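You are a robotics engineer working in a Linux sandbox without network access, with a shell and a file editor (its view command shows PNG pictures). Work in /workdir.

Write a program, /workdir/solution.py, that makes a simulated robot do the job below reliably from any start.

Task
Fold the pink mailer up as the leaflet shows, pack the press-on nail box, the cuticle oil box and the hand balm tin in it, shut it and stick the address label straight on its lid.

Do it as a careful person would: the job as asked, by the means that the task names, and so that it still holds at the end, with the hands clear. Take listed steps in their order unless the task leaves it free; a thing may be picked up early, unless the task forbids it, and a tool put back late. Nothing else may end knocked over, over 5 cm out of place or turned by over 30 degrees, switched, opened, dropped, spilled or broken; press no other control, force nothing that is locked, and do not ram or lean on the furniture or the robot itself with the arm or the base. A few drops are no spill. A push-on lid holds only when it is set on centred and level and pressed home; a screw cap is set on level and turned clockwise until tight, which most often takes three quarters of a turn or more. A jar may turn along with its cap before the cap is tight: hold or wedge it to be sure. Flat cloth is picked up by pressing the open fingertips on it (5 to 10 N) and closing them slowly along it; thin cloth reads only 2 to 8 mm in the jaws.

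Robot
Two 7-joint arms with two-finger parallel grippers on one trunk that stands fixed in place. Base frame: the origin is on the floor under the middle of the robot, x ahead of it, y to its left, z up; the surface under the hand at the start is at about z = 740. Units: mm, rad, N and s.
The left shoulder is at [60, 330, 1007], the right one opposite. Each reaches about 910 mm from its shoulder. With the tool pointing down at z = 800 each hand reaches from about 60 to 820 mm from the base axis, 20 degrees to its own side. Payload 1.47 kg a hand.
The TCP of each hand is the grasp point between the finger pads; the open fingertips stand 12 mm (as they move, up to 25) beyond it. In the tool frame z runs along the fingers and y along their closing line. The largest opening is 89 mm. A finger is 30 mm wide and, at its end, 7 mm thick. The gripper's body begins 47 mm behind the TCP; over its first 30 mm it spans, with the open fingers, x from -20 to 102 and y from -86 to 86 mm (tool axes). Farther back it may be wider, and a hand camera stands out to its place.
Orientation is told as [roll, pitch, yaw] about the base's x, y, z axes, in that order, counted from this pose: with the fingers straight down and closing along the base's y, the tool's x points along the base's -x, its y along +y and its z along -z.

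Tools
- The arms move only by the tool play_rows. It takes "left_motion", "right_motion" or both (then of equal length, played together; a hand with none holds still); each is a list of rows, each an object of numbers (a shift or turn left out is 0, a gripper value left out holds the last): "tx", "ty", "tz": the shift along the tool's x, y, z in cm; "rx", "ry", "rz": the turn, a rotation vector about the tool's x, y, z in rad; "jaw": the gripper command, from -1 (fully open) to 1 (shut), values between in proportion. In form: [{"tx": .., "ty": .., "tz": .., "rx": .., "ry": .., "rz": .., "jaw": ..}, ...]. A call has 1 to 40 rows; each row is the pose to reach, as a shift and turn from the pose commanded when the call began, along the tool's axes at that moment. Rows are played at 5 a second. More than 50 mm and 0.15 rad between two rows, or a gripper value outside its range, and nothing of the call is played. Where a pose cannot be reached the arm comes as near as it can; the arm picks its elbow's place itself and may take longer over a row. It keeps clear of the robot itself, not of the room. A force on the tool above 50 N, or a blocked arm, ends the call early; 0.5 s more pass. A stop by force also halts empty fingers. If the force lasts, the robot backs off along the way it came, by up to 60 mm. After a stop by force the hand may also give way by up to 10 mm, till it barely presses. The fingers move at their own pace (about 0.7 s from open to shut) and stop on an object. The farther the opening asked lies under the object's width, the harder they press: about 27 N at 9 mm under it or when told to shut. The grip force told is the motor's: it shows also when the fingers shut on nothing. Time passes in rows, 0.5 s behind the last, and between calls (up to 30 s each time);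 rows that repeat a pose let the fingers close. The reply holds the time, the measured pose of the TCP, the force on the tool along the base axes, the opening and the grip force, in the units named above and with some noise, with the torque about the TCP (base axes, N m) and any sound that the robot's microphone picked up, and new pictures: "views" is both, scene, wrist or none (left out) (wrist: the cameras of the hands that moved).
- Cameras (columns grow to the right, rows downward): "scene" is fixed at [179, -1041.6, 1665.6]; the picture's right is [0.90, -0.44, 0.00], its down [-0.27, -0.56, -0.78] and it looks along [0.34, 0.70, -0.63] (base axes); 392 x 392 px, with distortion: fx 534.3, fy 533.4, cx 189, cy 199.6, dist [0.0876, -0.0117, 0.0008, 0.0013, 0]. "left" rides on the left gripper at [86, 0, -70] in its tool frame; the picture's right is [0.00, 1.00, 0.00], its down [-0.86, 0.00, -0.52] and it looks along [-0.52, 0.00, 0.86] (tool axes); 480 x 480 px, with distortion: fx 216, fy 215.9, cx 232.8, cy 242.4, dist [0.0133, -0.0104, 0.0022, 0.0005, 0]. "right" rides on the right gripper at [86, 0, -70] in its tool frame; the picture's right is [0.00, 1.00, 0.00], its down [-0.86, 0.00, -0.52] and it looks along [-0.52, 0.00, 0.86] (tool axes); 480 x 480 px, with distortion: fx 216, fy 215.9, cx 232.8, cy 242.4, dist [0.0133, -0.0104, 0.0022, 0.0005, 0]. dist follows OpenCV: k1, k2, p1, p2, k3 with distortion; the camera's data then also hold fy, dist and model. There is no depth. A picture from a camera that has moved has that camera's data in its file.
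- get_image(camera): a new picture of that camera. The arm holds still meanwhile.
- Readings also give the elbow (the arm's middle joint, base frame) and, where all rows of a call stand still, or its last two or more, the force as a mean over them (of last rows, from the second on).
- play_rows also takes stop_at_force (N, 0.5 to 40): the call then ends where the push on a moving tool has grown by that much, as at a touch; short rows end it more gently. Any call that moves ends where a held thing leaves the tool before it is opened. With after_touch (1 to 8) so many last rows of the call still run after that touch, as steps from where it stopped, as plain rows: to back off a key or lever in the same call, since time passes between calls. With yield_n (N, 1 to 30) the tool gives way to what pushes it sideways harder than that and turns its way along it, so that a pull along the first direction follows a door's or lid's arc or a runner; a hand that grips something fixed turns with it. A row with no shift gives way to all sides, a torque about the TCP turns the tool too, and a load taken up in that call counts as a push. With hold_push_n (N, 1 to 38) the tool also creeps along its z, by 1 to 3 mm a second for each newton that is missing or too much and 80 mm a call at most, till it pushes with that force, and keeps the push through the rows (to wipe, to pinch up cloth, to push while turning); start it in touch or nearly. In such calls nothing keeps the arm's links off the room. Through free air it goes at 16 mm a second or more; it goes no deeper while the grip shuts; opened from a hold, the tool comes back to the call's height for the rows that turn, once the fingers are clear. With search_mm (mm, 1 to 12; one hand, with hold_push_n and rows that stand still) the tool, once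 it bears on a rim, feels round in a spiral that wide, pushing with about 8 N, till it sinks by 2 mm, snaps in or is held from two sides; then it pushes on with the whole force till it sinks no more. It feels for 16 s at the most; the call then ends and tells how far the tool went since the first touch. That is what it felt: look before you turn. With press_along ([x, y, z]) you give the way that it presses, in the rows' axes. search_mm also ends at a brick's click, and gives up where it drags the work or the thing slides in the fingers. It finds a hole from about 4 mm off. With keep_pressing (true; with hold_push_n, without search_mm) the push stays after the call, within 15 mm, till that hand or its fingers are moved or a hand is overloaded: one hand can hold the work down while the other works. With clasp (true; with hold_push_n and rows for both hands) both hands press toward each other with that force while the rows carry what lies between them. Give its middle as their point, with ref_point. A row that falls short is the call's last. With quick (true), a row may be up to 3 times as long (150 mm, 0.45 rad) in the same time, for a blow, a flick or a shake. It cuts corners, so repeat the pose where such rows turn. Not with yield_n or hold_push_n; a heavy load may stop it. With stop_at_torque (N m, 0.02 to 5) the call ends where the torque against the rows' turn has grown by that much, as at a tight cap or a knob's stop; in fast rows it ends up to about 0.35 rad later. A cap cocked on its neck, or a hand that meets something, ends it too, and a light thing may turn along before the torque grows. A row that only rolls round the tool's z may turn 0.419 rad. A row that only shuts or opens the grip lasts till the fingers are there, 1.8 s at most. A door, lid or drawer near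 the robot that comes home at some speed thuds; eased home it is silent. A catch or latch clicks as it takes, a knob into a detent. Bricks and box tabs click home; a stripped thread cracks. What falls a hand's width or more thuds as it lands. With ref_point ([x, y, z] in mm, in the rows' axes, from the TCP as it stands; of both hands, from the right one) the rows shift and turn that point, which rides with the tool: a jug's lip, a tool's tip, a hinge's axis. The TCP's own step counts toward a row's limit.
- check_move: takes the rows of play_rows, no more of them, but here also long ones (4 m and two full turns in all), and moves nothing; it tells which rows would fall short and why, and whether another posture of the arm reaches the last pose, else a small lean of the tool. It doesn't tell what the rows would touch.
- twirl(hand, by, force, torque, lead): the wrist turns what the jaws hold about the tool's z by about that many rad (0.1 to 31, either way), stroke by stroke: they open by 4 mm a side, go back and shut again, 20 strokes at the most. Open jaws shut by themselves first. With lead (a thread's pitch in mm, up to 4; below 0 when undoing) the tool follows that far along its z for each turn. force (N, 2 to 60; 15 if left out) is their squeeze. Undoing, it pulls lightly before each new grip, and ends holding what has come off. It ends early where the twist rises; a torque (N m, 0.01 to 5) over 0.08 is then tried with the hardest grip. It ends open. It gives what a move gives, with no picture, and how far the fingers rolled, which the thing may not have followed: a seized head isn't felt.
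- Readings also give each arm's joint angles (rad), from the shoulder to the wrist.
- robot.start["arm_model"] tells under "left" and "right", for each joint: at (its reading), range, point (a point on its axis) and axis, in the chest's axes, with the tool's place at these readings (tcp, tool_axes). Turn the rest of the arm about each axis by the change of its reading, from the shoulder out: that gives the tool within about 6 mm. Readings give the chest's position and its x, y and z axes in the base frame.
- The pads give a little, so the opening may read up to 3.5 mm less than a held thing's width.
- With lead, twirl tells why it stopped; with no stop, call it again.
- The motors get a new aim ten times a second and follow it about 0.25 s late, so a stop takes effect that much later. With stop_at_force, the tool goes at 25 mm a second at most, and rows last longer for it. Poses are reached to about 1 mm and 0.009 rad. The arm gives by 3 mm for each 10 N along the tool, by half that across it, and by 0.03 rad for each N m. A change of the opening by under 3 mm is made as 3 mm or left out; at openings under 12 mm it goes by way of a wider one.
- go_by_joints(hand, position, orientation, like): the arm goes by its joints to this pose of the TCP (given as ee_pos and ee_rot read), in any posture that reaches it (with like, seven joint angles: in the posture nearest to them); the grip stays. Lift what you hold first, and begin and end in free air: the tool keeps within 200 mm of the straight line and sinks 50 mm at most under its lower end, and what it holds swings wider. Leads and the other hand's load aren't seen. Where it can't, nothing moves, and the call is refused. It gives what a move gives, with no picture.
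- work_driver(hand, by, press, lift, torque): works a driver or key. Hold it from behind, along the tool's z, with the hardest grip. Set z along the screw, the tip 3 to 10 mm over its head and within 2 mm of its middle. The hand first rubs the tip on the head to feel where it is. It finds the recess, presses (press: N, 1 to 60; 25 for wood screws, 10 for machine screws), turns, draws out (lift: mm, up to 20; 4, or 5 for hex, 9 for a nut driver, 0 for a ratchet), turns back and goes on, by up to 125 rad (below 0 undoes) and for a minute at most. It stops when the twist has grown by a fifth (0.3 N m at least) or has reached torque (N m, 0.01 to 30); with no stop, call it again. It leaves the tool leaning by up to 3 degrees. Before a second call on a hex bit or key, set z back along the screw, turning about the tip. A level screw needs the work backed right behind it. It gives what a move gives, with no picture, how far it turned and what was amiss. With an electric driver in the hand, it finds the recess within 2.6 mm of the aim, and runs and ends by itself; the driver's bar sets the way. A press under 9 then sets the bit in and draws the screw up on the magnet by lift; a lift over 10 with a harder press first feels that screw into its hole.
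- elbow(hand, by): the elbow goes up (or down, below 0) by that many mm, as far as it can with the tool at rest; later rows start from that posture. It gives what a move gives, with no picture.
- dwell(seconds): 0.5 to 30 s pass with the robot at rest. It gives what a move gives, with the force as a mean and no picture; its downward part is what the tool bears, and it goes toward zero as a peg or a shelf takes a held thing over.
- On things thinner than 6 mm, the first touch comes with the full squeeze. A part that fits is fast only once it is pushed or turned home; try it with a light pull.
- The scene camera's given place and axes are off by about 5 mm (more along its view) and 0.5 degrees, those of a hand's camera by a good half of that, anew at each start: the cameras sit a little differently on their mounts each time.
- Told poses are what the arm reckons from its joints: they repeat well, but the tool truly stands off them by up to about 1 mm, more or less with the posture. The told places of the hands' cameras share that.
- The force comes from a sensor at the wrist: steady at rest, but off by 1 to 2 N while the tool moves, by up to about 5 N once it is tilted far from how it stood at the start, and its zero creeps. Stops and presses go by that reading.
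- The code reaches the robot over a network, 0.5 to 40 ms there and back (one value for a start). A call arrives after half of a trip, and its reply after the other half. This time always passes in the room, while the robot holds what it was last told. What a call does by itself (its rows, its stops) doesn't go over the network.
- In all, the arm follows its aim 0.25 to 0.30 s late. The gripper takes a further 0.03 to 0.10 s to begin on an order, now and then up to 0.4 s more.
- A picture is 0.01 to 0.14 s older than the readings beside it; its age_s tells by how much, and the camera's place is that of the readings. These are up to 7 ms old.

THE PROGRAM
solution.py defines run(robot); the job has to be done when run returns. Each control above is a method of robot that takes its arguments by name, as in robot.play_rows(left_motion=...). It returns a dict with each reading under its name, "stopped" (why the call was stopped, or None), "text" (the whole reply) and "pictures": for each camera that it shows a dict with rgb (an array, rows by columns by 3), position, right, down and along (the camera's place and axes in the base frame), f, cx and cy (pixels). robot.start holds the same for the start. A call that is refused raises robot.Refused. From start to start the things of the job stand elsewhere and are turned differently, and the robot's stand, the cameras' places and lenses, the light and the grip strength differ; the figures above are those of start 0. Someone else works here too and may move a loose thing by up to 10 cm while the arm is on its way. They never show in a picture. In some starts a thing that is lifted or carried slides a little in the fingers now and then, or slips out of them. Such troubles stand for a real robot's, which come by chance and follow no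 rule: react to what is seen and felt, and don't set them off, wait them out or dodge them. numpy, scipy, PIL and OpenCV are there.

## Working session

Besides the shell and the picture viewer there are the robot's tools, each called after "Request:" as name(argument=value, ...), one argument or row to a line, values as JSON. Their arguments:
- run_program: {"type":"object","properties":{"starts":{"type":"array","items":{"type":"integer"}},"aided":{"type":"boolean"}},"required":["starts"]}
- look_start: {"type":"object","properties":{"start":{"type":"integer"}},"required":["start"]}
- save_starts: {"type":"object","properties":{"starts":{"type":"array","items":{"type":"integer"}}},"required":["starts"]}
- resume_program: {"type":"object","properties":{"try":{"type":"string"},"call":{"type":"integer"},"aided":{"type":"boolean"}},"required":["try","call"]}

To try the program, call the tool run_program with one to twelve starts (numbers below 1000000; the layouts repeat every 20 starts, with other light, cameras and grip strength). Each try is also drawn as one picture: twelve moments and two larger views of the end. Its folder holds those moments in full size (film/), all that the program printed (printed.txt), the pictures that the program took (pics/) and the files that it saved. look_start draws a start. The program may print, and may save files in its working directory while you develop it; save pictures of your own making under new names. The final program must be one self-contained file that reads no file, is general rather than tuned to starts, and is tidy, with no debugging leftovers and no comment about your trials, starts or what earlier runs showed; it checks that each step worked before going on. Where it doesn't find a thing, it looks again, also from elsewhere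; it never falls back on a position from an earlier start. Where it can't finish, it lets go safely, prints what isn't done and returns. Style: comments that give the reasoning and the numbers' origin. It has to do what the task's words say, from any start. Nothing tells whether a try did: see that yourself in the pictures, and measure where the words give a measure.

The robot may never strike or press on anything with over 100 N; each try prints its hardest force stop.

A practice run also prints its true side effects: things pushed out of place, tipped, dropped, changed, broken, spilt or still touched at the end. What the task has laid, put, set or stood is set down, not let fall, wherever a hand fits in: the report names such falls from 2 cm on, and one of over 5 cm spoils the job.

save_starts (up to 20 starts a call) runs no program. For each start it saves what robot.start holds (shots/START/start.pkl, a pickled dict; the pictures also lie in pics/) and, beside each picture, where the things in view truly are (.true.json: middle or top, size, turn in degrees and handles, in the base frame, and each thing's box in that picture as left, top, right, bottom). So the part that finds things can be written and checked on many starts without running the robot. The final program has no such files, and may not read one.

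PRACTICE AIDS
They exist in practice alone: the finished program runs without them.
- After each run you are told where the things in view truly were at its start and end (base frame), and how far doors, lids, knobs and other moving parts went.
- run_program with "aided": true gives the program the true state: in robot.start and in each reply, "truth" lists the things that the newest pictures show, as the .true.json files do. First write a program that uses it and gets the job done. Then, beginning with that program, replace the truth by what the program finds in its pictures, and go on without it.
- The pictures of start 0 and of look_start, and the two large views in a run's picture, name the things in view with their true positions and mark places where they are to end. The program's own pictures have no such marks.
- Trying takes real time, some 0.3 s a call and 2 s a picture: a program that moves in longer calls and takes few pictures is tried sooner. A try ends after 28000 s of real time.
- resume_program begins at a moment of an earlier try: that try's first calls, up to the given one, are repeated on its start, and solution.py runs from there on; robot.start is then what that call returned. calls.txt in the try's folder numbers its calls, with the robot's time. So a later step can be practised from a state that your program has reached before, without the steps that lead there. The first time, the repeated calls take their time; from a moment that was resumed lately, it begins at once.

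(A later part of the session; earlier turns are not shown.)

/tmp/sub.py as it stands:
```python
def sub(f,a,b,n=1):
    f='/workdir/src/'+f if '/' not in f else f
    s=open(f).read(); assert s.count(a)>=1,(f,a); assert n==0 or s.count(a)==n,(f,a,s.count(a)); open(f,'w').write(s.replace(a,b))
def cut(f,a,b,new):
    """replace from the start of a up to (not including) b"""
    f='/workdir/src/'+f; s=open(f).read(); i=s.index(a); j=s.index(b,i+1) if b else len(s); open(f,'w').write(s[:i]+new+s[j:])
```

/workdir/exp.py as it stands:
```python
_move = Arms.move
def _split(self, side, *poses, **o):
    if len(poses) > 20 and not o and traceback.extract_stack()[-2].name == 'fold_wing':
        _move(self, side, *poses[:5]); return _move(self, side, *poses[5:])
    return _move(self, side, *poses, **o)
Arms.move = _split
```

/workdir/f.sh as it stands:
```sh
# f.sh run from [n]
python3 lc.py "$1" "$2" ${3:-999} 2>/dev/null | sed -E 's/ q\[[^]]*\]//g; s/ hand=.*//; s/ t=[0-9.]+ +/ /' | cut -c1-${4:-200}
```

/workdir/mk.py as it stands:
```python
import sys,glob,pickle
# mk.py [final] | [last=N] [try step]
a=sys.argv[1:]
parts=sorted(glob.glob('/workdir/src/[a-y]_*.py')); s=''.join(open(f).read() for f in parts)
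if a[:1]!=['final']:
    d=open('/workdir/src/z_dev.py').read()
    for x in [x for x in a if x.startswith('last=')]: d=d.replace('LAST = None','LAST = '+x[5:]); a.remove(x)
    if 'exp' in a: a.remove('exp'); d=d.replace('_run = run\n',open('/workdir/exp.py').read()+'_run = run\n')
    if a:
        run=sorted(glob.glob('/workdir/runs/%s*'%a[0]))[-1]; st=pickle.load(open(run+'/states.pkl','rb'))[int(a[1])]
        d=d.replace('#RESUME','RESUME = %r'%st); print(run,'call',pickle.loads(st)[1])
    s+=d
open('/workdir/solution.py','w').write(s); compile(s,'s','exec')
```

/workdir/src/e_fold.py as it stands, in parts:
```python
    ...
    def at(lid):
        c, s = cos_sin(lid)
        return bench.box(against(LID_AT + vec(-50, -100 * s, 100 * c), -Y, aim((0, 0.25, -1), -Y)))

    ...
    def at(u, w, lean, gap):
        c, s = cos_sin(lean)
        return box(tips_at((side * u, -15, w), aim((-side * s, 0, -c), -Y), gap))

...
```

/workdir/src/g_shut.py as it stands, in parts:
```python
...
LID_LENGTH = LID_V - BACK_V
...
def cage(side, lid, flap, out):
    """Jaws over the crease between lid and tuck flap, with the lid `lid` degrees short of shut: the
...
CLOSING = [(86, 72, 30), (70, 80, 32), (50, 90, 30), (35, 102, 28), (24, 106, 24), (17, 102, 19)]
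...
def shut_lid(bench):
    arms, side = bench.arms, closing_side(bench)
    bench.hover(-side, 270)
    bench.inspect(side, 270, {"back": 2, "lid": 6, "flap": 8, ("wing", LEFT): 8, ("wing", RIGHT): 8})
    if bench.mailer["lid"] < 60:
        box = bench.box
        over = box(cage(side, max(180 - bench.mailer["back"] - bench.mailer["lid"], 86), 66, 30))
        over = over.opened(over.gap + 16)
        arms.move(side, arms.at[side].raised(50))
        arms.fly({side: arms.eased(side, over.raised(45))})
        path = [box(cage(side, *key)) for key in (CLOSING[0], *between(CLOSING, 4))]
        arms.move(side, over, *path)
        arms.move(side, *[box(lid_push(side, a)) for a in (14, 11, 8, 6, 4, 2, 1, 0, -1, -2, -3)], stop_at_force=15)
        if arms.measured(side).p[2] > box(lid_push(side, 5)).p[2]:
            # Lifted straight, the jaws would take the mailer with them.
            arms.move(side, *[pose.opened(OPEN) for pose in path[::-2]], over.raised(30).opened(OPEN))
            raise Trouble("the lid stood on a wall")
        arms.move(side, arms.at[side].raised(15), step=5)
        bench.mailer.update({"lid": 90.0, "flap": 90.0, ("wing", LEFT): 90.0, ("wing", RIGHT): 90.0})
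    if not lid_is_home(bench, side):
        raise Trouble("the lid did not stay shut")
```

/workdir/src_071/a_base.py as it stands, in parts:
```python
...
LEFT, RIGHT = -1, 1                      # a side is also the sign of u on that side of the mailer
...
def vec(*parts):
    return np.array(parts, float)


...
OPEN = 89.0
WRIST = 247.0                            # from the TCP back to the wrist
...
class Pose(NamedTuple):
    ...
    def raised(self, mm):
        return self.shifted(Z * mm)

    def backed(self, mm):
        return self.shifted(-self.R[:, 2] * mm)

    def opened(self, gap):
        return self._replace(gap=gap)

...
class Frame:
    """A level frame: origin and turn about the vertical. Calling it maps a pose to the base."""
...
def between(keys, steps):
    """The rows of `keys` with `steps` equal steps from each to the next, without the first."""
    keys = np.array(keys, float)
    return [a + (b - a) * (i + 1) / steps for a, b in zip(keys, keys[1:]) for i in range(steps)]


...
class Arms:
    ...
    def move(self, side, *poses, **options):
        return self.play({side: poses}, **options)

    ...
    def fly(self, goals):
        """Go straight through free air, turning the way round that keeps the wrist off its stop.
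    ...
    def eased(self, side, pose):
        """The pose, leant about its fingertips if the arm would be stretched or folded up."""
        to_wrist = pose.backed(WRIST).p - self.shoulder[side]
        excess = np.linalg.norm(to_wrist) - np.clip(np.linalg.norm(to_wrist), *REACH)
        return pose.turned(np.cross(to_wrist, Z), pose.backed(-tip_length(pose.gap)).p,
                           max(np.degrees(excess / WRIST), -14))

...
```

```bash
cd /workdir && cat src/f_pack.py src/h_label.py src/z_dev.py; cat sub_helpers.py; ls /tmp/sub.py
```

```text
# ---------------------------------------------------------------- packing
# The goods end side by side from u = -73 to 66, 10 mm clear of where the lid's wings come down. For
# each: u and v where it is lowered, and the hand's turn, which keeps it off the walls and the lid.

PLACES = {NAILS: (-34, 2, 0), OIL: (25, 4, 0), TIN: (41, 0, 55)}
LEANING = rot(Y, -8) @ DOWN                      # leans the hand away from the standing lid
TIP_HEIGHT = 5.0                                 # fingertips above a thing's underside
TRAY_HEIGHT = 62.0


def place_tray(bench):
    """Slide the tray to where it stays, with room for the left hand to pick and for the right hand
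    to lie level with the label, and let go of it."""
    take_side(bench, RIGHT)
    goal = bench.roomiest([(-100, 100, -60, 60)], tray_xs(bench), (450, -60),
                          tall=[(0, 400, -70, 20), (0, 190, -100, 90)], low=[(-270, 100, -130, 130)])
    bench.slide(RIGHT, goal)
    bench.arms.grip(RIGHT, 30, rows=4)
    bench.arms.move(RIGHT, bench.arms.at[RIGHT].raised(85))
    bench.holder = None
    bench.inspect(RIGHT, 270, {"back": 2, "lid": 4}, out=235)


def grasp(bench, good):
    """The grasp across the thing, of the possible turns the one that keeps the fingers clearest of
    its neighbours and the camera off the lid, and otherwise needs the least turning later."""
    model, box = bench.things[good], bench.box
    others = np.vstack([block.border(there) for block, there in bench.things.items() if block is not good])

    def pose(yaw):
        return tips_at(frame_of(model).point(0, 0, TIP_HEIGHT), rot(Z, yaw) @ LEANING, good.width)

    def cost(yaw):
        p, R, _ = pose(yaw)
        beside = np.abs((others - p) @ R)[:, :2] - (15, good.width / 2 + 20)
        u, v, _ = box.R.T @ (p + R @ vec(86, 0, -70) - box.origin)
        to_lid = np.hypot(max(abs(u) - 135, 0), v - 61)
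        return yaw + 100 * max(5 - beside.max(1).min(), 0) + 100 * max(45 - to_lid, 0)

    yaws = np.arange(30, 330, 10) if good.round else np.arange((model["yaw"] - 25) % 180 + 25, 330, 180)
    return pose(min(yaws, key=cost))


def locate(bench, good):
    """Find the thing again from straight above. If it has been moved, look wider from higher up."""
    for height, span in ((110, 40), (260, 200), (330, 350)):
        above = grasp(bench, good).raised(height).opened(min(good.width + 30, OPEN))
        bench.arms.fly({LEFT: bench.arms.eased(LEFT, above)})
        before = frame_of(bench.things[good]).origin
        if bench.find(good, bench.look(LEFT), span):
            return height == 110 and np.linalg.norm(frame_of(bench.things[good]).origin - before) < 15
    raise Trouble(f"the {good.name} was not found")


def pick(bench, good):
    """Take the thing off the table, and tell if that worked."""
    arms = bench.arms
    if not locate(bench, good):
        return False
    pose = grasp(bench, good).opened(good.width + 14)
    arms.fly({LEFT: pose.raised(good.height + 8)})
    if not arms.move(LEFT, pose, stop_at_force=5):
        # 4 mm under its width is about the lightest grip that these jaws have.
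        if abs(arms.grip(LEFT, good.width - 4) - good.width) < 3.6:
            return True
        arms.grip(LEFT, good.width + 14)
    arms.move(LEFT, arms.at[LEFT].raised(60))
    return False


def put_in(bench, good):
    """Carry the thing low over the table and round the lid, lift it over the side wall and set it
    down by touch."""
    arms = bench.arms
    u, v, turn = PLACES[good]

    def at(u, v, w, turn=turn):
        R = rot(Z, 90 + turn) @ LEANING
        return bench.box(tips_at((u, v, w + TIP_HEIGHT), R, good.width)).opened(None)

    arms.carrying = LEFT
    lifted = arms.at[LEFT].raised(30)
    arms.move(LEFT, lifted, lifted.shifted(bench.box.way(min(-260 - bench.box.local(lifted).p[0], 0), 0, 0)))
    arms.fly({LEFT: at(-260, -10, 30, max(turn, 30))})
    bench.see_mailer([RIGHT])
    over = TRAY_HEIGHT + 20
    arms.move(LEFT, at(-175, -5, over), at(u, v - 4, over), at(u, v, 35))
    if arms.reading(LEFT, "finger_force") < 4:
        raise Slipped()
    arms.move(LEFT, at(u, v, -2), stop_at_force=3)
    arms.carrying = None
    arms.grip(LEFT, good.width + 6, rows=4)
    arms.move(LEFT, arms.at[LEFT].shifted(bench.box.way(0, -5, 85)))


def close_up(bench):
    """Push the two boxes together to the left: the fingers' room between them is needed for the tin."""
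    def at(u, w):
        return bench.box(against(vec(u - MID, 0, w), X, aim((0.3, 0.14, -1), -Y)))

    start, end = PLACES[OIL][0] + OIL.width / 2 + 6, NAILS.width + OIL.width - 73
    bench.arms.move(LEFT, *[at(start, 90)] * 3, at(start, 10))
    bench.arms.move(LEFT, at(end, 10), at(end + 5, 10), step=5)
    bench.arms.move(LEFT, at(end + 5, 100))


def packed(bench, good, view):
    """Is the thing's colour seen in the tray, over a third of its size or more? Print takes the rest."""
    u, v = np.mgrid[-88:89, -56:57].reshape(2, -1)
    points = np.c_[u, v, np.full(len(u), CARD + good.height)] @ bench.box.R.T + bench.box.origin
    inside = sample(view.mask(good.colour), view.project(points)[None])[0] > 0.5
    if inside.sum() < good.length * good.width / 3:
        return False
    bench.things[good].update(zip("xy", points[inside].mean(0)))
    return True


def pack_goods(bench):
    arms, angles = bench.arms, {"back": 2, "lid": 4}
    bench.inspect(LEFT, 25, angles)
    for good in GOODS[len(bench.packed):]:
        for attempt in range(7):
            if attempt == 0 or arms.at[LEFT].p[2] > bench.box.origin[2] + 200:
                bench.hover(LEFT, 25)
            if not pick(bench, good):
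                continue
            try:
                put_in(bench, good)
                if good is OIL:
                    close_up(bench)
            except Slipped:
                arms.carrying = None
                bench.things[good].update(zip("xy", arms.at[LEFT].p))
                arms.move(LEFT, arms.at[LEFT].raised(90))
            if packed(bench, good, bench.inspect(LEFT, 25, angles)[0]):
                bench.packed.append(good)
                break
        else:
            raise Trouble(f"the {good.name} could not be packed")


# ---------------------------------------------------------------- the label
# The label's frame is like the mailer's: u along its length, v towards the feeder. It is handled as
# three stiff thirds that bend at u = 16 and u = -16. A straight pull would drag the feeder along;
# peeled from its right end it comes off with a few newtons.

THIRD = LABEL.length / 3
BEND = vec(THIRD / 2, 0, 0)
PINCH = vec(34, -27, 0)                          # on the strip that stands out from the feeder
ON_LID = (20, 0, 62.5)                           # the label's middle, as the leaflet shows it


def label_grip(skew, roll, bend=BEND, gap=0):
    """Level fingers, turned by `skew` from the label's length, on its right third. That is rolled
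    up by `roll` about its bend, and the bend is then brought to `bend`."""
    level = tips_at(PINCH, rot(Z, -skew) @ aim(-X, Y), 0)
    return level.turned(-Y, BEND, roll).shifted(bend - BEND).opened(gap)


def skew_for(bench):
    """A feeder that stands far off is only reached from somewhat nearer the robot."""
    label, shoulder = frame_of(bench.things[LABEL]), bench.arms.shoulder[RIGHT]
    return next((skew for skew in range(0, 30, 5)
                 if np.linalg.norm(label(label_grip(skew, 0)).backed(WRIST + 35).p - shoulder) < REACH[1]), 30)


def arc(centre_u, radius, deg):
    c, s = cos_sin(deg)
    return vec(centre_u + radius * c, 0, radius * s)


def hanging_label_shape(model):
    """The label hanging from the fingers, with its thirds sloping down by three angles."""
    frame, ends = frame_of(model), [BEND + arc(0, THIRD, model["held"]), BEND]
    for slope in (model["middle"], model["free"]):
        ends.append(ends[-1] - arc(0, THIRD, slope))
    ends, half = np.array(ends) @ frame.R.T + frame.origin, frame.way(0, LABEL.width / 2, 0)
    return [vec(a - half, a + half, b + half, b - half) for a, b in zip(ends, ends[1:])]


def peel_label(bench):
    """Take the label off the feeder, and tell the skew of the grip."""
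    arms = bench.arms
    for attempt in range(4):
        was = frame_of(bench.things[LABEL])
        arms.fly({RIGHT: arms.eased(RIGHT, was(tips_at((0, -10, 120 + 50 * attempt), aim(-Z, Y), 24)))})
        views = bench.look(RIGHT)
        if not bench.find(LABEL, views, 200):
            continue
        label, skew = frame_of(bench.things[LABEL]), skew_for(bench)
        arms.fly({RIGHT: label(label_grip(skew, 40, gap=24)).raised(60)})
        views += bench.look(RIGHT)
        model, agreeing = fit(views, LABEL.shape, bench.things[LABEL], dict(x=3, y=3, z=1, yaw=2), WHITE, spacing=4)
        if agreeing < 200:
            continue
        bench.things[LABEL], label = model, frame_of(model)
        pinch = label(label_grip(skew, 0, gap=24))
        arms.move(RIGHT, pinch.backed(35).raised(50))
        if arms.move(RIGHT, pinch.backed(35), pinch, stop_at_force=8):
            arms.move(RIGHT, pinch.backed(35), pinch.backed(35).raised(80))
            continue
        arms.grip(RIGHT, 0)
        arms.carrying = RIGHT
        second = arc(-THIRD / 2, THIRD, 40)
        bends = [arc(-THIRD / 2, THIRD, a) for a in np.linspace(0, 40, 13)]
        bends += [second + arc(-THIRD, THIRD, a) for a in np.linspace(0, 40, 13)]
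        arms.move(RIGHT, *[label(label_grip(skew, a)) for a in range(4, 41, 4)],
                  *[label(label_grip(skew, 40, bend)) for bend in bends])
        arms.move(RIGHT, arms.at[RIGHT].raised(40))
        return skew
    raise Trouble("the label was not found")


def lay_label(bench):
    """Lay the label on the lid with the right hand, and take it from there with the left."""
    arms = bench.arms
    bench.hover(RIGHT, 270)
    bench.inspect(LEFT, 270, {})
    skew = peel_label(bench)
    bench.see_mailer([LEFT])
    lid = Frame(bench.box.point(*ON_LID), bench.box.yaw)
    arms.fly({RIGHT: lid(label_grip(skew, 10, BEND + 70 * Z)), LEFT: lid(tips_at((-30, 0, 150), aim(-Z, -X), 60))})
    views = bench.look(LEFT)
    model = dict(zip("xyz", lid.point(0, 0, 70)), yaw=lid.yaw, held=10.0, middle=22.0, free=30.0)
    model, agreeing = fit(views, hanging_label_shape, model, dict(x=4, y=4, yaw=5, middle=10, free=10), WHITE, spacing=4)
    if agreeing < 100:
        arms.carrying = None
        raise Trouble("the label is not in the fingers")
    # Lay the hand's path so that the label as it really hangs, not as it was meant to, lands square.
    seen = Frame((model["x"], model["y"], lid.origin[2]), model["yaw"])

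    def laying(roll, bend):
        return lid(seen.local(lid(label_grip(skew, roll, bend))))

    # The free end touches first; the bend then swings down about it, so that the label lies flat.
    arms.play({RIGHT: [laying(10, arc(-48, 63.8, 26) + 6 * Z)], LEFT: [lid(dab(-THIRD, 70))]})
    arms.move(RIGHT, *[laying(np.interp(a, (3, 26), (40, 10)), arc(-48, 63.8, a)) for a in range(26, -1, -2)])
    arms.move(LEFT, lid(dab(-THIRD, 5)))
    arms.press(LEFT, 10, keep=True)
    arms.carrying = None
    arms.grip(RIGHT, 8, rows=4)
    away = arms.at[RIGHT].backed(35)
    arms.move(RIGHT, away, step=8)
    arms.move(RIGHT, away.backed(40).raised(120))
    arms.move(LEFT, arms.at[LEFT].raised(12), step=1.5)


def dab(u, w, gap=0):
    return tips_at((u, 0, w), aim((0.35, 0, -1), -X), gap)


def rub_label(bench):
    """Dab each third down, in the middle and with parted fingertips along both edges; the fingers'
    aim 4 mm under the lid makes about 12 N. Then measure how the label lies."""
    arms, lid = bench.arms, Frame(bench.box.point(*ON_LID), bench.box.yaw)
    arms.fly({LEFT: lid(dab(-THIRD, 12))})
    for gap in (0, 36):
        arms.move(LEFT, *[lid(dab(u, w, gap)) for u in (-THIRD, 0, THIRD) for w in (12, 12, 4, -4, -4, -4, 0, 3, 12)])
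    arms.move(LEFT, lid(tips_at((-30, 0, 150), aim(-Z, -X), 60)))
    views = bench.see_mailer([LEFT])
    model = dict(zip("xyz", bench.box.point(*ON_LID)), yaw=bench.box.yaw)
    model, agreeing = fit(views, LABEL.shape, model, dict(x=5, y=5, yaw=5), WHITE, spacing=4)
    if agreeing < 120 or abs(model["yaw"] - bench.box.yaw) > 5:
        raise Trouble("the label does not lie flat and straight")


# ---- development only
import pickle, time, traceback
np.set_printoptions(precision=1, suppress=True, linewidth=170)
def log(*a):
    DEV.f.write(' '.join(map(str, a)) + '\n'); DEV.f.flush()
def short_angles(truth):
    return ' '.join(('%s=%.1f' if FINE else '%s=%.0f') % (''.join(w[0] for w in t['name'].split()[2:]).upper(), t['now']) for n, t in sorted(truth.items()) if 'now' in t and abs(t['now']) > 1.5)
class Logged:
    def __init__(s, r):
        s.r = r; s.start = r.start; s.Refused = r.Refused; s.n = 0; s.pics = 0; s.truth = {t['name']: t for t in r.start.get('truth', [])}; s.fresh = {}; s.f = open('log.txt', 'w')
    def __getattr__(s, name):
        def call(**kw):
            out = getattr(s.r, name)(**kw); s.n += 1
            s.fresh = {t['name']: t for t in out.get('truth', [])}; s.truth.update(s.fresh)
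            notes = [l[:230] for l in out['text'].split('\n') if not l.startswith(('time', 'left_', 'right_', 'chest', 'left joints allow', 'right joints allow', 'stops so far', 'taken'))]
            where = '/'.join('%s:%d' % (f.name, f.lineno) for f in traceback.extract_stack()[:-1] if f.filename == traceback.extract_stack()[-1].filename and f.name not in ('run', 'play', 'move', 'call', 'w', '<listcomp>'))
            if name == 'get_image':
                s.pics += 1; s.f.write('#%d picture %s\n' % (s.n, kw['camera'])); return out
            s.f.write('#%d %s t=%s %s %s %s %s\n' % (s.n, where, out.get('time'), name.replace('play_rows', ''), ''.join('%s%d' % (k[0], len(v)) for k, v in kw.items() if k.endswith('motion')), ' '.join('%s=%s' % (k, v) for k, v in kw.items() if not k.endswith('motion') and k != 'press_along'), ('!! ' + ' | '.join(notes)) if notes else ''))
            if 'left_ee_pos' in out:
                s.f.write('     ' + ''.join(' %s %s F%s w%.1f/%.0f q%s' % (h[0], np.array(out[h + '_ee_pos']).round().astype(int), np.array(out[h + '_force']).round().astype(int), out[h + '_grip_width'], out[h + '_finger_force'], np.degrees(out[h + '_joint angles']).round().astype(int)) for h in ('left', 'right')) + '\n')
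            m = s.fresh.get('pink mailer')
            if s.fresh: s.f.write('      T %s %s\n' % (m and '(%d %d %d %d %d)' % (*m['centre'], m['yaw'], m['tilt']), short_angles(s.fresh)))
            s.f.flush()
            return out
        return call
_fit = fit
def fit(views, shape, model, free, colour, *a, **k):
    m, ag = _fit(views, shape, model, free, colour, *a, **k)
    name = 'pink mailer' if shape is mailer_shape else getattr(getattr(shape, '__self__', None), 'name', 'address label'); t = DEV.truth.get(name)
    err = t and np.array([m['x'] - t['centre'][0], m['y'] - t['centre'][1], (m['yaw'] - t['yaw'] + 90) % 180 - 90])
    log('FIT', name, 'agree %.0f' % ag, 'like', round(float(likeness(views, shape(m), colour)), 2), [round(float(likeness([v], shape(m), colour)), 2) for v in views] if len(views) == 2 else '', ' '.join('%s=%.1f' % (k if isinstance(k, str) else k[0] + '%+d' % k[1], m[k]) for k in free), 'ERR', err, short_angles(DEV.truth) if shape is mailer_shape else '')
    DEV.fits.append((DEV.n, name, m, [(v.position, v.mount.copy()) for v in views])) if hasattr(DEV, 'fits') else None
    return m, ag
_search = search
def search(views, shape, model, *a, **k):
    m, sc = _search(views, shape, model, *a, **k)
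    name = 'pink mailer' if shape is mailer_shape else shape.__self__.name; t = DEV.truth.get(name)
    log('SEARCH', name, 'score %.2f' % sc, 'moved', np.array([m['x'] - model['x'], m['y'] - model['y']]), 'ERR', t and np.array([m['x'] - t['centre'][0], m['y'] - t['centre'][1], (m['yaw'] - t['yaw'] + 90) % 180 - 90]), t and (t['centre'], t.get('tilt')))
    return m, sc
_room = Bench.roomiest
def w(self, *a, **k):
    F = _room(self, *a, **k); log('ROOM', F.origin); return F
Bench.roomiest = w
RESUME = None; FINE = False
#RESUME
_run = run
class Enough(BaseException): pass
def run(robot):
    global DEV
    DEV = Logged(robot); DEV.__dict__['fits'] = []; states = {}; first = [0]
    if RESUME:
        first[0], DEV.n, st, at = pickle.loads(RESUME); init = Bench.__init__
        def w(bench, robot):
            init(bench, robot); bench.__dict__.update(st)
            bench.things = {b: st['things'][b.name] for b in GOODS + (LABEL,) if b.name in st['things']}
            bench.packed = [b for b in GOODS if b.name in st.get('packed', [])]; bench.arms.at = {s: Pose(*at[s]) for s in NAME}
        Bench.__init__ = w
    def wrap(number, name, step):
        def w(bench):
            if number < first[0]: return
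            first[0] = 0
            st = {k: v for k, v in bench.__dict__.items() if k not in ('robot', 'arms')}; st['things'] = {b.name: m for b, m in bench.things.items()}; st['packed'] = [b.name for b in bench.packed]
            states.setdefault(number, pickle.dumps((number, DEV.n, st, {s: tuple(p) for s, p in bench.arms.at.items()}))); pickle.dump(states, open('states.pkl', 'wb'))
            log('==== STEP', number, name, 'call', DEV.n)
            if number == LAST: raise Enough()
            try: step(bench)
            except (Trouble, robot.Refused) as e:
                print('TROUBLE in', number, 'call', DEV.n); log('TROUBLE', e); bench.look(LEFT, RIGHT); raise
            if number == 0: log('MOUNTS', bench.mounts, 'edge', bench.edge)
        return w
    STEPS[:] = [(name, wrap(i, name, step), back) for i, (name, step, back) in enumerate(STEPS)]
    try: _run(DEV); print('END')
    except Enough: print('ENOUGH')
    except Exception: print('CRASH', traceback.format_exc()[-600:])
    finally: pickle.dump(DEV.fits, open('fits.pkl', 'wb'))
LAST = None
def sub(f,a,b,n=1):
    f='/workdir/src/'+f if '/' not in f else f
    s=open(f).read(); assert s.count(a)>=1,(f,a); assert n==0 or s.count(a)==n,(f,a,s.count(a)); open(f,'w').write(s.replace(a,b))
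def cut(f,a,b,new):
    """replace from the start of a up to (not including) b"""
    f='/workdir/src/'+f; s=open(f).read(); i=s.index(a); j=s.index(b,i+1) if b else len(s); open(f,'w').write(s[:i]+new+s[j:])
/tmp/sub.py
```

```bash
cd /workdir && ls runs | tail -12 && sh f.sh 073_50 "==== STEP 10" 30 220; echo; grep -n "STEP\|TROUBLE" runs/073_52*/log.txt | head -30;  grep -n "STEP\|TROUBLE" runs/073_58*/log.txt | head -30
```

```text
072_start49
073_start40
073_start47
073_start49
073_start50
073_start51
073_start52
073_start54
073_start55
073_start57
073_start58
073_start59
==== STEP 10 shut the lid call 255
#256 shut_lid:1426/hover/fly l7   |l[468 138 995] F[0 1 0] w88.8/0 |r[584 -306 928] F[-1 0 -1] w45.6/0 T BW=90 L=-4 RBE=90 RFE=90 RIW=91 RLW=104 ROW=90 RWT=88 TF=74 (503 -154 741 -90 0)
#257 shut_lid:1427/inspect/fly r7   |r[478 -293 950] F[0 0 0] w88.8/0 T FW=90
FIT pink mailer agree 765 like 0.97 [0.97, 0.95] x=502.8 y=-153.5 yaw=-89.9 back=89.9 lid=-3.3 flap=77.9 wing-1=94.9 wing+1=99.1 ERR [-0.2  0.5  0.1]
#260 _split:1661 r2   |r[478 -292 1000] F[0 0 -1] w88.8/0 T LLW=92
#261 shut_lid:1433/fly r5   |r[570 -164 981] F[-1 1 -1] w52.0/0 T LWT=88
#262 _split:1661 r23  !! right hand out of reach, approached as far as the arm can: row 2 (row 2: the arm is stretched; short by 23.0 mm and 0.07 rad) |r[570 -164 957] F[-1 1 -1] w52.0/0
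TROUBLE a pose was out of reach
#265 clear_hands:705/hover/fly l1   |l[472 136 995] F[1 1 0] w88.8/0
#266 clear_hands:705/hover/fly r7   |r[473 -444 995] F[0 0 0] w88.8/0 T LFE=90 LIW=92 LOW=90
SEARCH pink mailer score 0.81 moved [0. 0.] ERR [-0.2  0.5  0.1] ([503.0, -154.0, 741.0], 0)
FIT pink mailer agree 825 like 0.96 [0.96, 0.96] x=503.1 y=-154.2 yaw=-89.8 lid=-3.7 ERR [ 0.1 -0.2  0.2]
==== STEP 9 fold the lid's flaps call 270
#271 crease_lid:1367/hover/fly l1  
#272 crease_lid:1368/inspect/fly r4   |r[483 -294 950] F[0 0 0] w88.8/0
FIT pink mailer agree 690 like 0.96 [0.97, 0.96] x=502.9 y=-153.2 yaw=-89.7 back=90.0 lid=-3.5 ERR [-0.1  0.8  0.3]
#275 fold_wing:1349/fly r7   |r[593 -313 929] F[-1 0 -1] w40.4/0
#276 _split:1661 r19   |r[562 -234 880] F[-1 -1 -1] w6.0/21 T RLW=172 (504 -141 742 -90 0)
#277 release_lid:1324/grip/_split:1661 l4   |l[472 136 995] F[1 0 0] w30.0/0
#278 _split:1661 l2   |l[472 136 1085] F[0 1 0] w30.0/0
#279 fold_wing:1349/fly l7   |l[591 8 928] F[1 1 -1] w40.0/0 T (505 -141 742 -91 0)
#280 _split:1661 l19   |l[561 -72 880] F[0 4 1] w8.8/28 |r[562 -236 880] F[0 -4 -1] w6.0/22 T LBE=90 LLW=172 (504 -143 741 -90 0)
#281 crease_lid:1377 l9r9   |l[588 0 927] F[1 1 -1] w45.6/0 |r[590 -306 928] F[-1 0 -1] w46.0/0 T LLW=97 RLW=104 (509 -141 741 -90 0)
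==== STEP 10 shut the lid call 281
#282 shut_lid:1426/hover/fly l7   |l[471 137 995] F[0 1 0] w88.4/0
#283 shut_lid:1427/inspect/fly r7   |r[483 -294 950] F[0 0 0] w88.8/0
FIT pink mailer agree 837 like 0.97 [0.98, 0.94] x=509.2 y=-140.9 yaw=-90.6 back=89.2 lid=-2.4 flap=77.8 wing-1=97.7 wing+1=99.1 ERR [ 0.2  0.1 -0.6]
#286 _split:1661 r2   |r[484 -294 1001] F[0 0 0] w88.8/0
#287 shut_lid:1433/fly r5   |r[575 -153 982] F[-1 1 -1] w52.0/0
#288 _split:1661 r23  !! right hand out of reach, approached as far as the arm can: row 1 (row 1: the arm is stretched; short by 9.0 mm and 0.035 rad) |r[575 -152 966] F[-1 1 -1] w52.0/0
grep: runs/073_52*/log.txt: No such file or directory
grep: runs/073_58*/log.txt: No such file or directory
```

```bash
cd /workdir && for s in 52 58; do grep -n "STEP\|TROUBLE" runs/073_start$s/log.txt | tr '\n' ';' | sed 's/==== STEP//g' | cut -c1-900; echo; done; grep -n "STEP\|TROUBLE" runs/073_start57/log.txt | tr '\n' ';' | sed 's/==== STEP//g'
cat > /tmp/reach.py <<'E'
import sys; sys.path.insert(0,'/workdir')
import subprocess,glob
s=''.join(open(f).read() for f in sorted(glob.glob('/workdir/src/[a-y]_*.py'))); exec(s)
sh={RIGHT:vec(60,-330,1007),LEFT:vec(60,330,1007)}
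for bx,by in ((503,-154),(503,-60),(503,0),(520,-60),(540,-60),(450,-60),(400,-60)):
    box=Frame((bx,by,740),-90); side=RIGHT
    print(bx,by,[int(np.linalg.norm(box(cage(side,*k)).backed(WRIST).p-sh[side])) for k in [(94,66,30),(90,66,30),(86,66,30)]+CLOSING], int(np.linalg.norm(box(cage(side,86,66,30)).raised(45).backed(WRIST).p-sh[side])))
for k in [(94,66,30),(90,66,30),(86,66,30)]+CLOSING:
    p=cage(RIGHT,*k); print(k,p.p.round(),round(p.gap),np.degrees(np.arccos(-p.R[2,2])).round())
E
python3 /tmp/reach.py; grep -h "ROOM" runs/073_start*/log.txt | tail -0; for d in runs/073_start*; do grep -A30 "STEP 7" $d/log.txt | grep -m1 ROOM; done
```

```text
1: 0 find the things call 0;48: 1 raise the front wall call 18;120: 2 raise the back wall call 44;162: 3 fold the left ears in call 59;212: 4 fold the right ears in call 77;268: 5 roll the left side wall call 97;378: 6 roll the right side wall call 136;428: 7 set the tray in place call 153;451: 8 pack the goods call 161;689: 9 fold the lid's flaps call 246;774: 10 shut the lid call 275;817: 11 lay the label on call 290;884: 12 press the label down call 314;

1: 0 find the things call 0;42: 1 raise the front wall call 16;114: 2 raise the back wall call 42;156: 3 fold the left ears in call 57;206: 4 fold the right ears in call 75;262: 5 roll the left side wall call 95;366: 6 roll the right side wall call 132;416: 7 set the tray in place call 149;439: 8 pack the goods call 157;632: 9 fold the lid's flaps call 226;717: 10 shut the lid call 255;760: 11 lay the label on call 270;827: 12 press the label down call 294;

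1: 0 find the things call 0;42: 1 raise the front wall call 16;114: 2 raise the back wall call 42;156: 3 fold the left ears in call 57;206: 4 fold the right ears in call 75;262: 5 roll the left side wall call 95;366: 6 roll the right side wall call 132;416: 7 set the tray in place call 149;439: 8 pack the goods call 157;599: 9 fold the lid's flaps call 215;684: 10 shut the lid call 244;727: 11 lay the label on call 259;794: 12 press the label down call 283;503 -154 [710, 693, 677, 670, 590, 491, 465, 463, 462] 687
503 -60 [737, 722, 706, 699, 623, 530, 506, 504, 503] 715
503 0 [760, 745, 730, 723, 650, 562, 539, 537, 537] 739
520 -60 [753, 737, 722, 714, 638, 544, 520, 518, 518] 731
540 -60 [772, 756, 740, 733, 656, 561, 537, 535, 535] 749
450 -60 [689, 673, 658, 651, 577, 487, 463, 460, 459] 668
400 -60 [643, 628, 613, 607, 534, 447, 424, 421, 420] 624
(94, 66, 30) [ 10.  71. 195.] 36 43.0
(90, 66, 30) [ 10.  62. 194.] 37 40.0
(86, 66, 30) [ 10.  53. 193.] 37 37.0
(86, 72, 30) [ 10.  52. 191.] 38 35.0
(70, 80, 32) [ 10.  17. 177.] 43 21.0
(50, 90, 30) [ 10. -15. 151.] 43 3.0
(35, 102, 28) [ 10. -21. 123.] 50 0.0
(24, 106, 24) [ 10. -19. 104.] 61 0.0
(17, 102, 19) [ 10. -18.  94.] 69 0.0
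ROOM [ 451.2 -115.   739.5]
ROOM [452.4 -25.  739.9]
ROOM [ 451.6 -130.   739.8]
ROOM [ 495.8 -155.   739.9]
ROOM [ 447.6 -110.   740.7]
ROOM [ 450.9 -110.   739.9]
ROOM [451.6 -60.  740.3]
ROOM [450.9 -40.  740.2]
ROOM [448.5 -60.  739.9]
ROOM [405.7 -60.  740.3]
```

```bash
cd /workdir && cat > /tmp/e1.py <<'E'
exec(open('/tmp/sub.py').read())
cut('g_shut.py','        over = box(cage(side, max(180','        arms.move(side, *[box(lid_push','''        # The jaws come down wide enough for a lid that leans back, and draw it forward as they close.
        leaning = max(94 - bench.mailer["back"] - bench.mailer["lid"], 0)
        over = arms.eased(side, box(cage(side, 86, 66, 30)))
        over = over.opened(min(over.gap + 16 + 2 * LID_LENGTH * np.radians(leaning), OPEN))
        arms.move(side, arms.at[side].raised(50))
        arms.fly({side: arms.eased(side, over.raised(45))})
        path = [arms.eased(side, box(cage(side, *key))) for key in (CLOSING[0], *between(CLOSING, 4))]
        arms.move(side, over, over.opened(over.gap / 2 + path[0].gap / 2), *path)
''')
E
python3 /tmp/e1.py; sed -n '/^def shut_lid/,$p' src/g_shut.py; sh f.sh 073_52 "==== STEP 8" 100 170 | grep -v "^FIT pink" | cut -c1-170 | head -90
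```

```text
def shut_lid(bench):
    arms, side = bench.arms, closing_side(bench)
    bench.hover(-side, 270)
    bench.inspect(side, 270, {"back": 2, "lid": 6, "flap": 8, ("wing", LEFT): 8, ("wing", RIGHT): 8})
    if bench.mailer["lid"] < 60:
        box = bench.box
        # The jaws come down wide enough for a lid that leans back, and draw it forward as they close.
        leaning = max(94 - bench.mailer["back"] - bench.mailer["lid"], 0)
        over = arms.eased(side, box(cage(side, 86, 66, 30)))
        over = over.opened(min(over.gap + 16 + 2 * LID_LENGTH * np.radians(leaning), OPEN))
        arms.move(side, arms.at[side].raised(50))
        arms.fly({side: arms.eased(side, over.raised(45))})
        path = [arms.eased(side, box(cage(side, *key))) for key in (CLOSING[0], *between(CLOSING, 4))]
        arms.move(side, over, over.opened(over.gap / 2 + path[0].gap / 2), *path)
        arms.move(side, *[box(lid_push(side, a)) for a in (14, 11, 8, 6, 4, 2, 1, 0, -1, -2, -3)], stop_at_force=15)
        if arms.measured(side).p[2] > box(lid_push(side, 5)).p[2]:
            # Lifted straight, the jaws would take the mailer with them.
            arms.move(side, *[pose.opened(OPEN) for pose in path[::-2]], over.raised(30).opened(OPEN))
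            raise Trouble("the lid stood on a wall")
        arms.move(side, arms.at[side].raised(15), step=5)
        bench.mailer.update({"lid": 90.0, "flap": 90.0, ("wing", LEFT): 90.0, ("wing", RIGHT): 90.0})
    if not lid_is_home(bench, side):
        raise Trouble("the lid did not stay shut")
==== STEP 8 pack the goods call 161
#162 pack_goods:1254/inspect/hover/fly l4   |l[422 181 996] F[0 0 0] w88.7/0 |r[431 -345 950] F[0 0 0] w88.7/0 T L=-2 RBE=90 RFE=90 RIW=90 ROW=90 RWT=89 (453 -109 741 -90
#163 pack_goods:1254/inspect/hover/turn:261 go_by_joints 
#164 pack_goods:1254/inspect/fly l4   |l[432 32 951] F[0 0 0] w88.7/0 T LBE=90 LFE=90 LIW=95 LOW=90 LWT=84
#167 pack_goods:1258/hover/fly l4   |l[422 181 995] F[0 0 0] w88.7/0
#168 locate:1182/fly l21   |l[516 200 877] F[0 1 0] w82.1/0
SEARCH press-on nail box score 0.77 moved [0. 0.] ERR [-1.6  0.8 -3. ] ([515.0, 199.0, 748.0], 0)
FIT press-on nail box agree 304 like 1.0  x=513.3 y=199.7 yaw=-176.6 ERR [-1.7  0.7  0.4] 
#170 pick:1195/fly l2   |l[516 200 792] F[0 1 1] w66.1/0
#171 _split:1661 l1 stop_at_force=5  |l[516 200 767] F[0 0 1] w66.1/0
#172 pick:1198/grip/_split:1661 l5   |l[516 200 767] F[0 1 1] w51.3/8
#173 _split:1661 l2   |l[516 200 797] F[0 1 0] w51.3/8
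#174 put_in:1218/fly l20  !! stopped in row 9 (left hand): the held thing left the tool |l[486 180 798] F[0 0 1] w48.1/0
#175 _split:1661 l2   |l[485 180 888] F[0 0 0] w48.1/0
#176 pack_goods:1269/inspect/hover/fly l3   |l[420 182 995] F[0 0 0] w88.4/0
#177 pack_goods:1269/inspect/hover/turn:261 go_by_joints 
#178 pack_goods:1269/inspect/fly l4   |l[431 32 950] F[0 0 0] w88.4/0
#181 pack_goods:1258/hover/fly l4   |l[421 181 995] F[0 0 0] w88.4/0
#182 locate:1182/fly l21   |l[489 180 877] F[0 1 0] w81.5/0
SEARCH press-on nail box score 0.74 moved [9. 6.] ERR [-0.1 -0.3  3. ] ([495.0, 186.0, 748.0], 0)
FIT press-on nail box agree 312 like 1.0  x=493.7 y=186.9 yaw=-33.0 ERR [-1.3  0.9 -0. ] 
#184 pick:1195/fly l5   |l[496 185 792] F[0 1 0] w65.5/0
#185 _split:1661 l1 stop_at_force=5  |l[496 186 766] F[0 1 1] w65.5/0
#186 pick:1198/grip/_split:1661 l5   |l[496 185 766] F[0 1 0] w47.6/0
#187 pick:1200/grip/_split:1661 l5   |l[496 186 766] F[0 1 0] w65.5/0
#188 _split:1661 l2   |l[496 186 827] F[0 1 0] w65.5/0
#189 locate:1182/fly l2   |l[496 185 877] F[0 1 0] w81.5/0
SEARCH press-on nail box score 0.21 moved [-39. -39.] ERR [ -4.3  33.9 -89. ] ([459.0, 114.0, 748.0], 0)
FIT press-on nail box agree 104 like 0.41  x=452.8 y=137.9 yaw=-121.3 ERR [-6.2 23.9 89.7] 
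#191 locate:1182/fly l4   |l[496 185 1026] F[0 1 0] w81.5/0
SEARCH press-on nail box score 0.78 moved [-36. -69.] ERR [-1.3  3.9  1. ] ([459.0, 114.0, 748.0], 0)
FIT press-on nail box agree 312 like 1.0  x=457.8 y=115.2 yaw=-31.3 ERR [-1.2  1.2 -0.3] 
#193 pack_goods:1258/hover/fly l2   |l[421 182 994] F[0 0 1] w88.4/0
#194 pack_goods:1258/hover/turn:261 go_by_joints 
#195 locate:1182/fly l17   |l[460 113 877] F[0 1 0] w81.5/0
SEARCH press-on nail box score 0.80 moved [0. 0.] ERR [-1.2  1.2  1. ] ([459.0, 114.0, 748.0], 0)
FIT press-on nail box agree 304 like 1.0  x=457.6 y=115.1 yaw=-31.2 ERR [-1.4  1.1 -0.2] 
#197 pick:1195/fly l2   |l[460 113 791] F[0 1 0] w65.5/0
#198 _split:1661 l1 stop_at_force=5  |l[460 114 767] F[0 1 1] w65.5/0
#199 pick:1198/grip/_split:1661 l5   |l[460 114 767] F[0 1 1] w51.3/9 T BW=89
#200 _split:1661 l2   |l[460 152 797] F[0 1 0] w51.3/9
#201 put_in:1218/fly l16   |l[438 150 797] F[0 0 0] w51.3/9
#203 _split:1661 l8   |l[451 -74 802] F[0 0 0] w51.3/9 T FW=90
#204 _split:1661 l1 stop_at_force=3 !! stopped in row 1 (left hand): touch |l[451 -74 770] F[0 0 1] w51.3/9 T (453 -110 741 -90 0)
#205 put_in:1226/grip/_split:1661 l4   |l[450 -74 770] F[0 0 1] w57.7/0 T (453 -108 741 -90 0)
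#206 _split:1661 l2   |l[445 -74 854] F[0 0 0] w57.7/0
#207 pack_goods:1269/inspect/fly l4   |l[430 30 949] F[0 1 1] w88.7/0
#210 pack_goods:1258/hover/fly l4   |l[422 182 994] F[0 0 1] w88.7/0
#211 locate:1182/fly l16   |l[572 276 880] F[0 1 1] w55.7/0
SEARCH cuticle oil box score 0.86 moved [0. 0.] ERR [-1.9  0.3 -3. ] ([571.0, 279.0, 750.0], 0)
FIT cuticle oil box agree 220 like 0.96  x=569.6 y=279.2 yaw=-37.1 ERR [-1.4  0.2 -0.1] 
#213 pick:1195/fly l2   |l[573 276 798] F[0 1 1] w39.7/0
#214 _split:1661 l1 stop_at_force=5  |l[573 276 770] F[0 1 1] w39.7/0
#215 pick:1198/grip/_split:1661 l5   |l[573 276 770] F[0 1 1] w25.5/9
#216 _split:1661 l2   |l[573 276 799] F[0 1 0] w25.5/10
#217 put_in:1218/fly l15   |l[439 151 800] F[0 0 0] w25.5/10
#219 _split:1661 l10   |l[452 -134 804] F[0 0 0] w25.5/10
#220 _split:1661 l1 stop_at_force=3 !! stopped in row 1 (left hand): touch |l[451 -134 772] F[0 0 1] w25.5/10 T (453 -109 741 -90 0)
#221 put_in:1226/grip/_split:1661 l4   |l[452 -134 772] F[0 0 1] w31.9/0
#222 _split:1661 l2   |l[447 -134 857] F[0 0 1] w31.9/0
#223 _split:1661 l6   |l[450 -159 774] F[0 0 0] w0.0/22
#224 _split:1661 l9   |l[450 -125 773] F[0 -1 0] w0.0/22 T (453 -108 741 -90 0)
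#225 _split:1661 l2   |l[449 -125 863] F[0 0 0] w0.0/22
#226 pack_goods:1269/inspect/hover/fly l8   |l[420 181 996] F[-1 0 0] w88.7/0
#227 pack_goods:1269/inspect/hover/turn:261 go_by_joints 
#228 pack_goods:1269/inspect/fly l4   |l[431 32 950] F[-1 1 0] w88.7/0
#231 pack_goods:1258/hover/fly l4   |l[422 183 995] F[0 0 0] w88.7/0
#232 locate:1182/fly l6   |l[658 184 877] F[0 1 0] w79.5/0
SEARCH hand balm tin score 0.79 moved [0. 0.] ERR [ -2.3   1.3 -85. ] ([663.0, 185.0, 749.0], 0)
FIT hand balm tin agree 184 like 0.97  x=662.9 y=187.3 yaw=3.8 ERR [ -0.1   2.3 -81.2] 
#234 pick:1195/fly l2   |l[660 186 793] F[0 0 0] w63.5/0
#235 _split:1661 l1 stop_at_force=5  |l[660 186 767] F[0 0 0] w63.5/0
#236 pick:1198/grip/_split:1661 l5   |l[660 186 767] F[0 0 0] w49.3/18
#237 _split:1661 l2   |l[660 186 798] F[1 0 0] w49.3/18
#238 put_in:1218/fly l5   |l[440 151 798] F[0 0 0] w49.3/19
#240 _split:1661 l9   |l[452 -152 803] F[0 1 0] w49.3/18
#241 _split:1661 l1 stop_at_force=3 !! stopped in row 1 (left hand): touch |l[451 -152 770] F[0 0 0] w49.3/19
#242 put_in:1226/grip/_split:1661 l4   |l[451 -151 770] F[0 1 0] w56.0/0
#243 _split:1661 l2   |l[446 -152 855] F[0 0 0] w56.0/0
#244 pack_goods:1269/inspect/fly l5   |l[430 32 949] F[0 1 0] w88.7/0
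==== STEP 9 fold the lid's flaps call 246
#247 crease_lid:1367/hover/fly l4   |l[419 182 994] F[0 0 0] w88.7/0
#248 crease_lid:1367/hover/turn:261 go_by_joints 
#249 crease_lid:1368/inspect/fly r3   |r[432 -246 950] F[0 0 0] w88.7/0
#252 hold_lid:1316/fly l6   |l[514 48 933] F[-1 -1 0] w40.3/0
#253 _split:1661 l2   |l[513 -15 870] F[-1 -1 0] w40.3/0 T (453 -109 741 -90 0)
#254 hold_lid:1318/grip/_split:1661 l5   |l[514 -15 871] F[-1 -2 2] w2.9/25 T BW=90 (455 -109 742 -90 0)
#255 _split:1661 r2   |r[433 -247 1039] F[0 0 0] w88.7/0
#256 fold_flap:1335/fly r4   |r[540 -118 1016] F[-1 0 0] w0.0/23
#257 _split:1661 r32   |r[528 -266 1029] F[0 0 0] w0.0/23 T TF=75 (455 -110 742 -90 0)
```

```bash
cd /workdir && python3 mk.py
```

```text
(no output)
```

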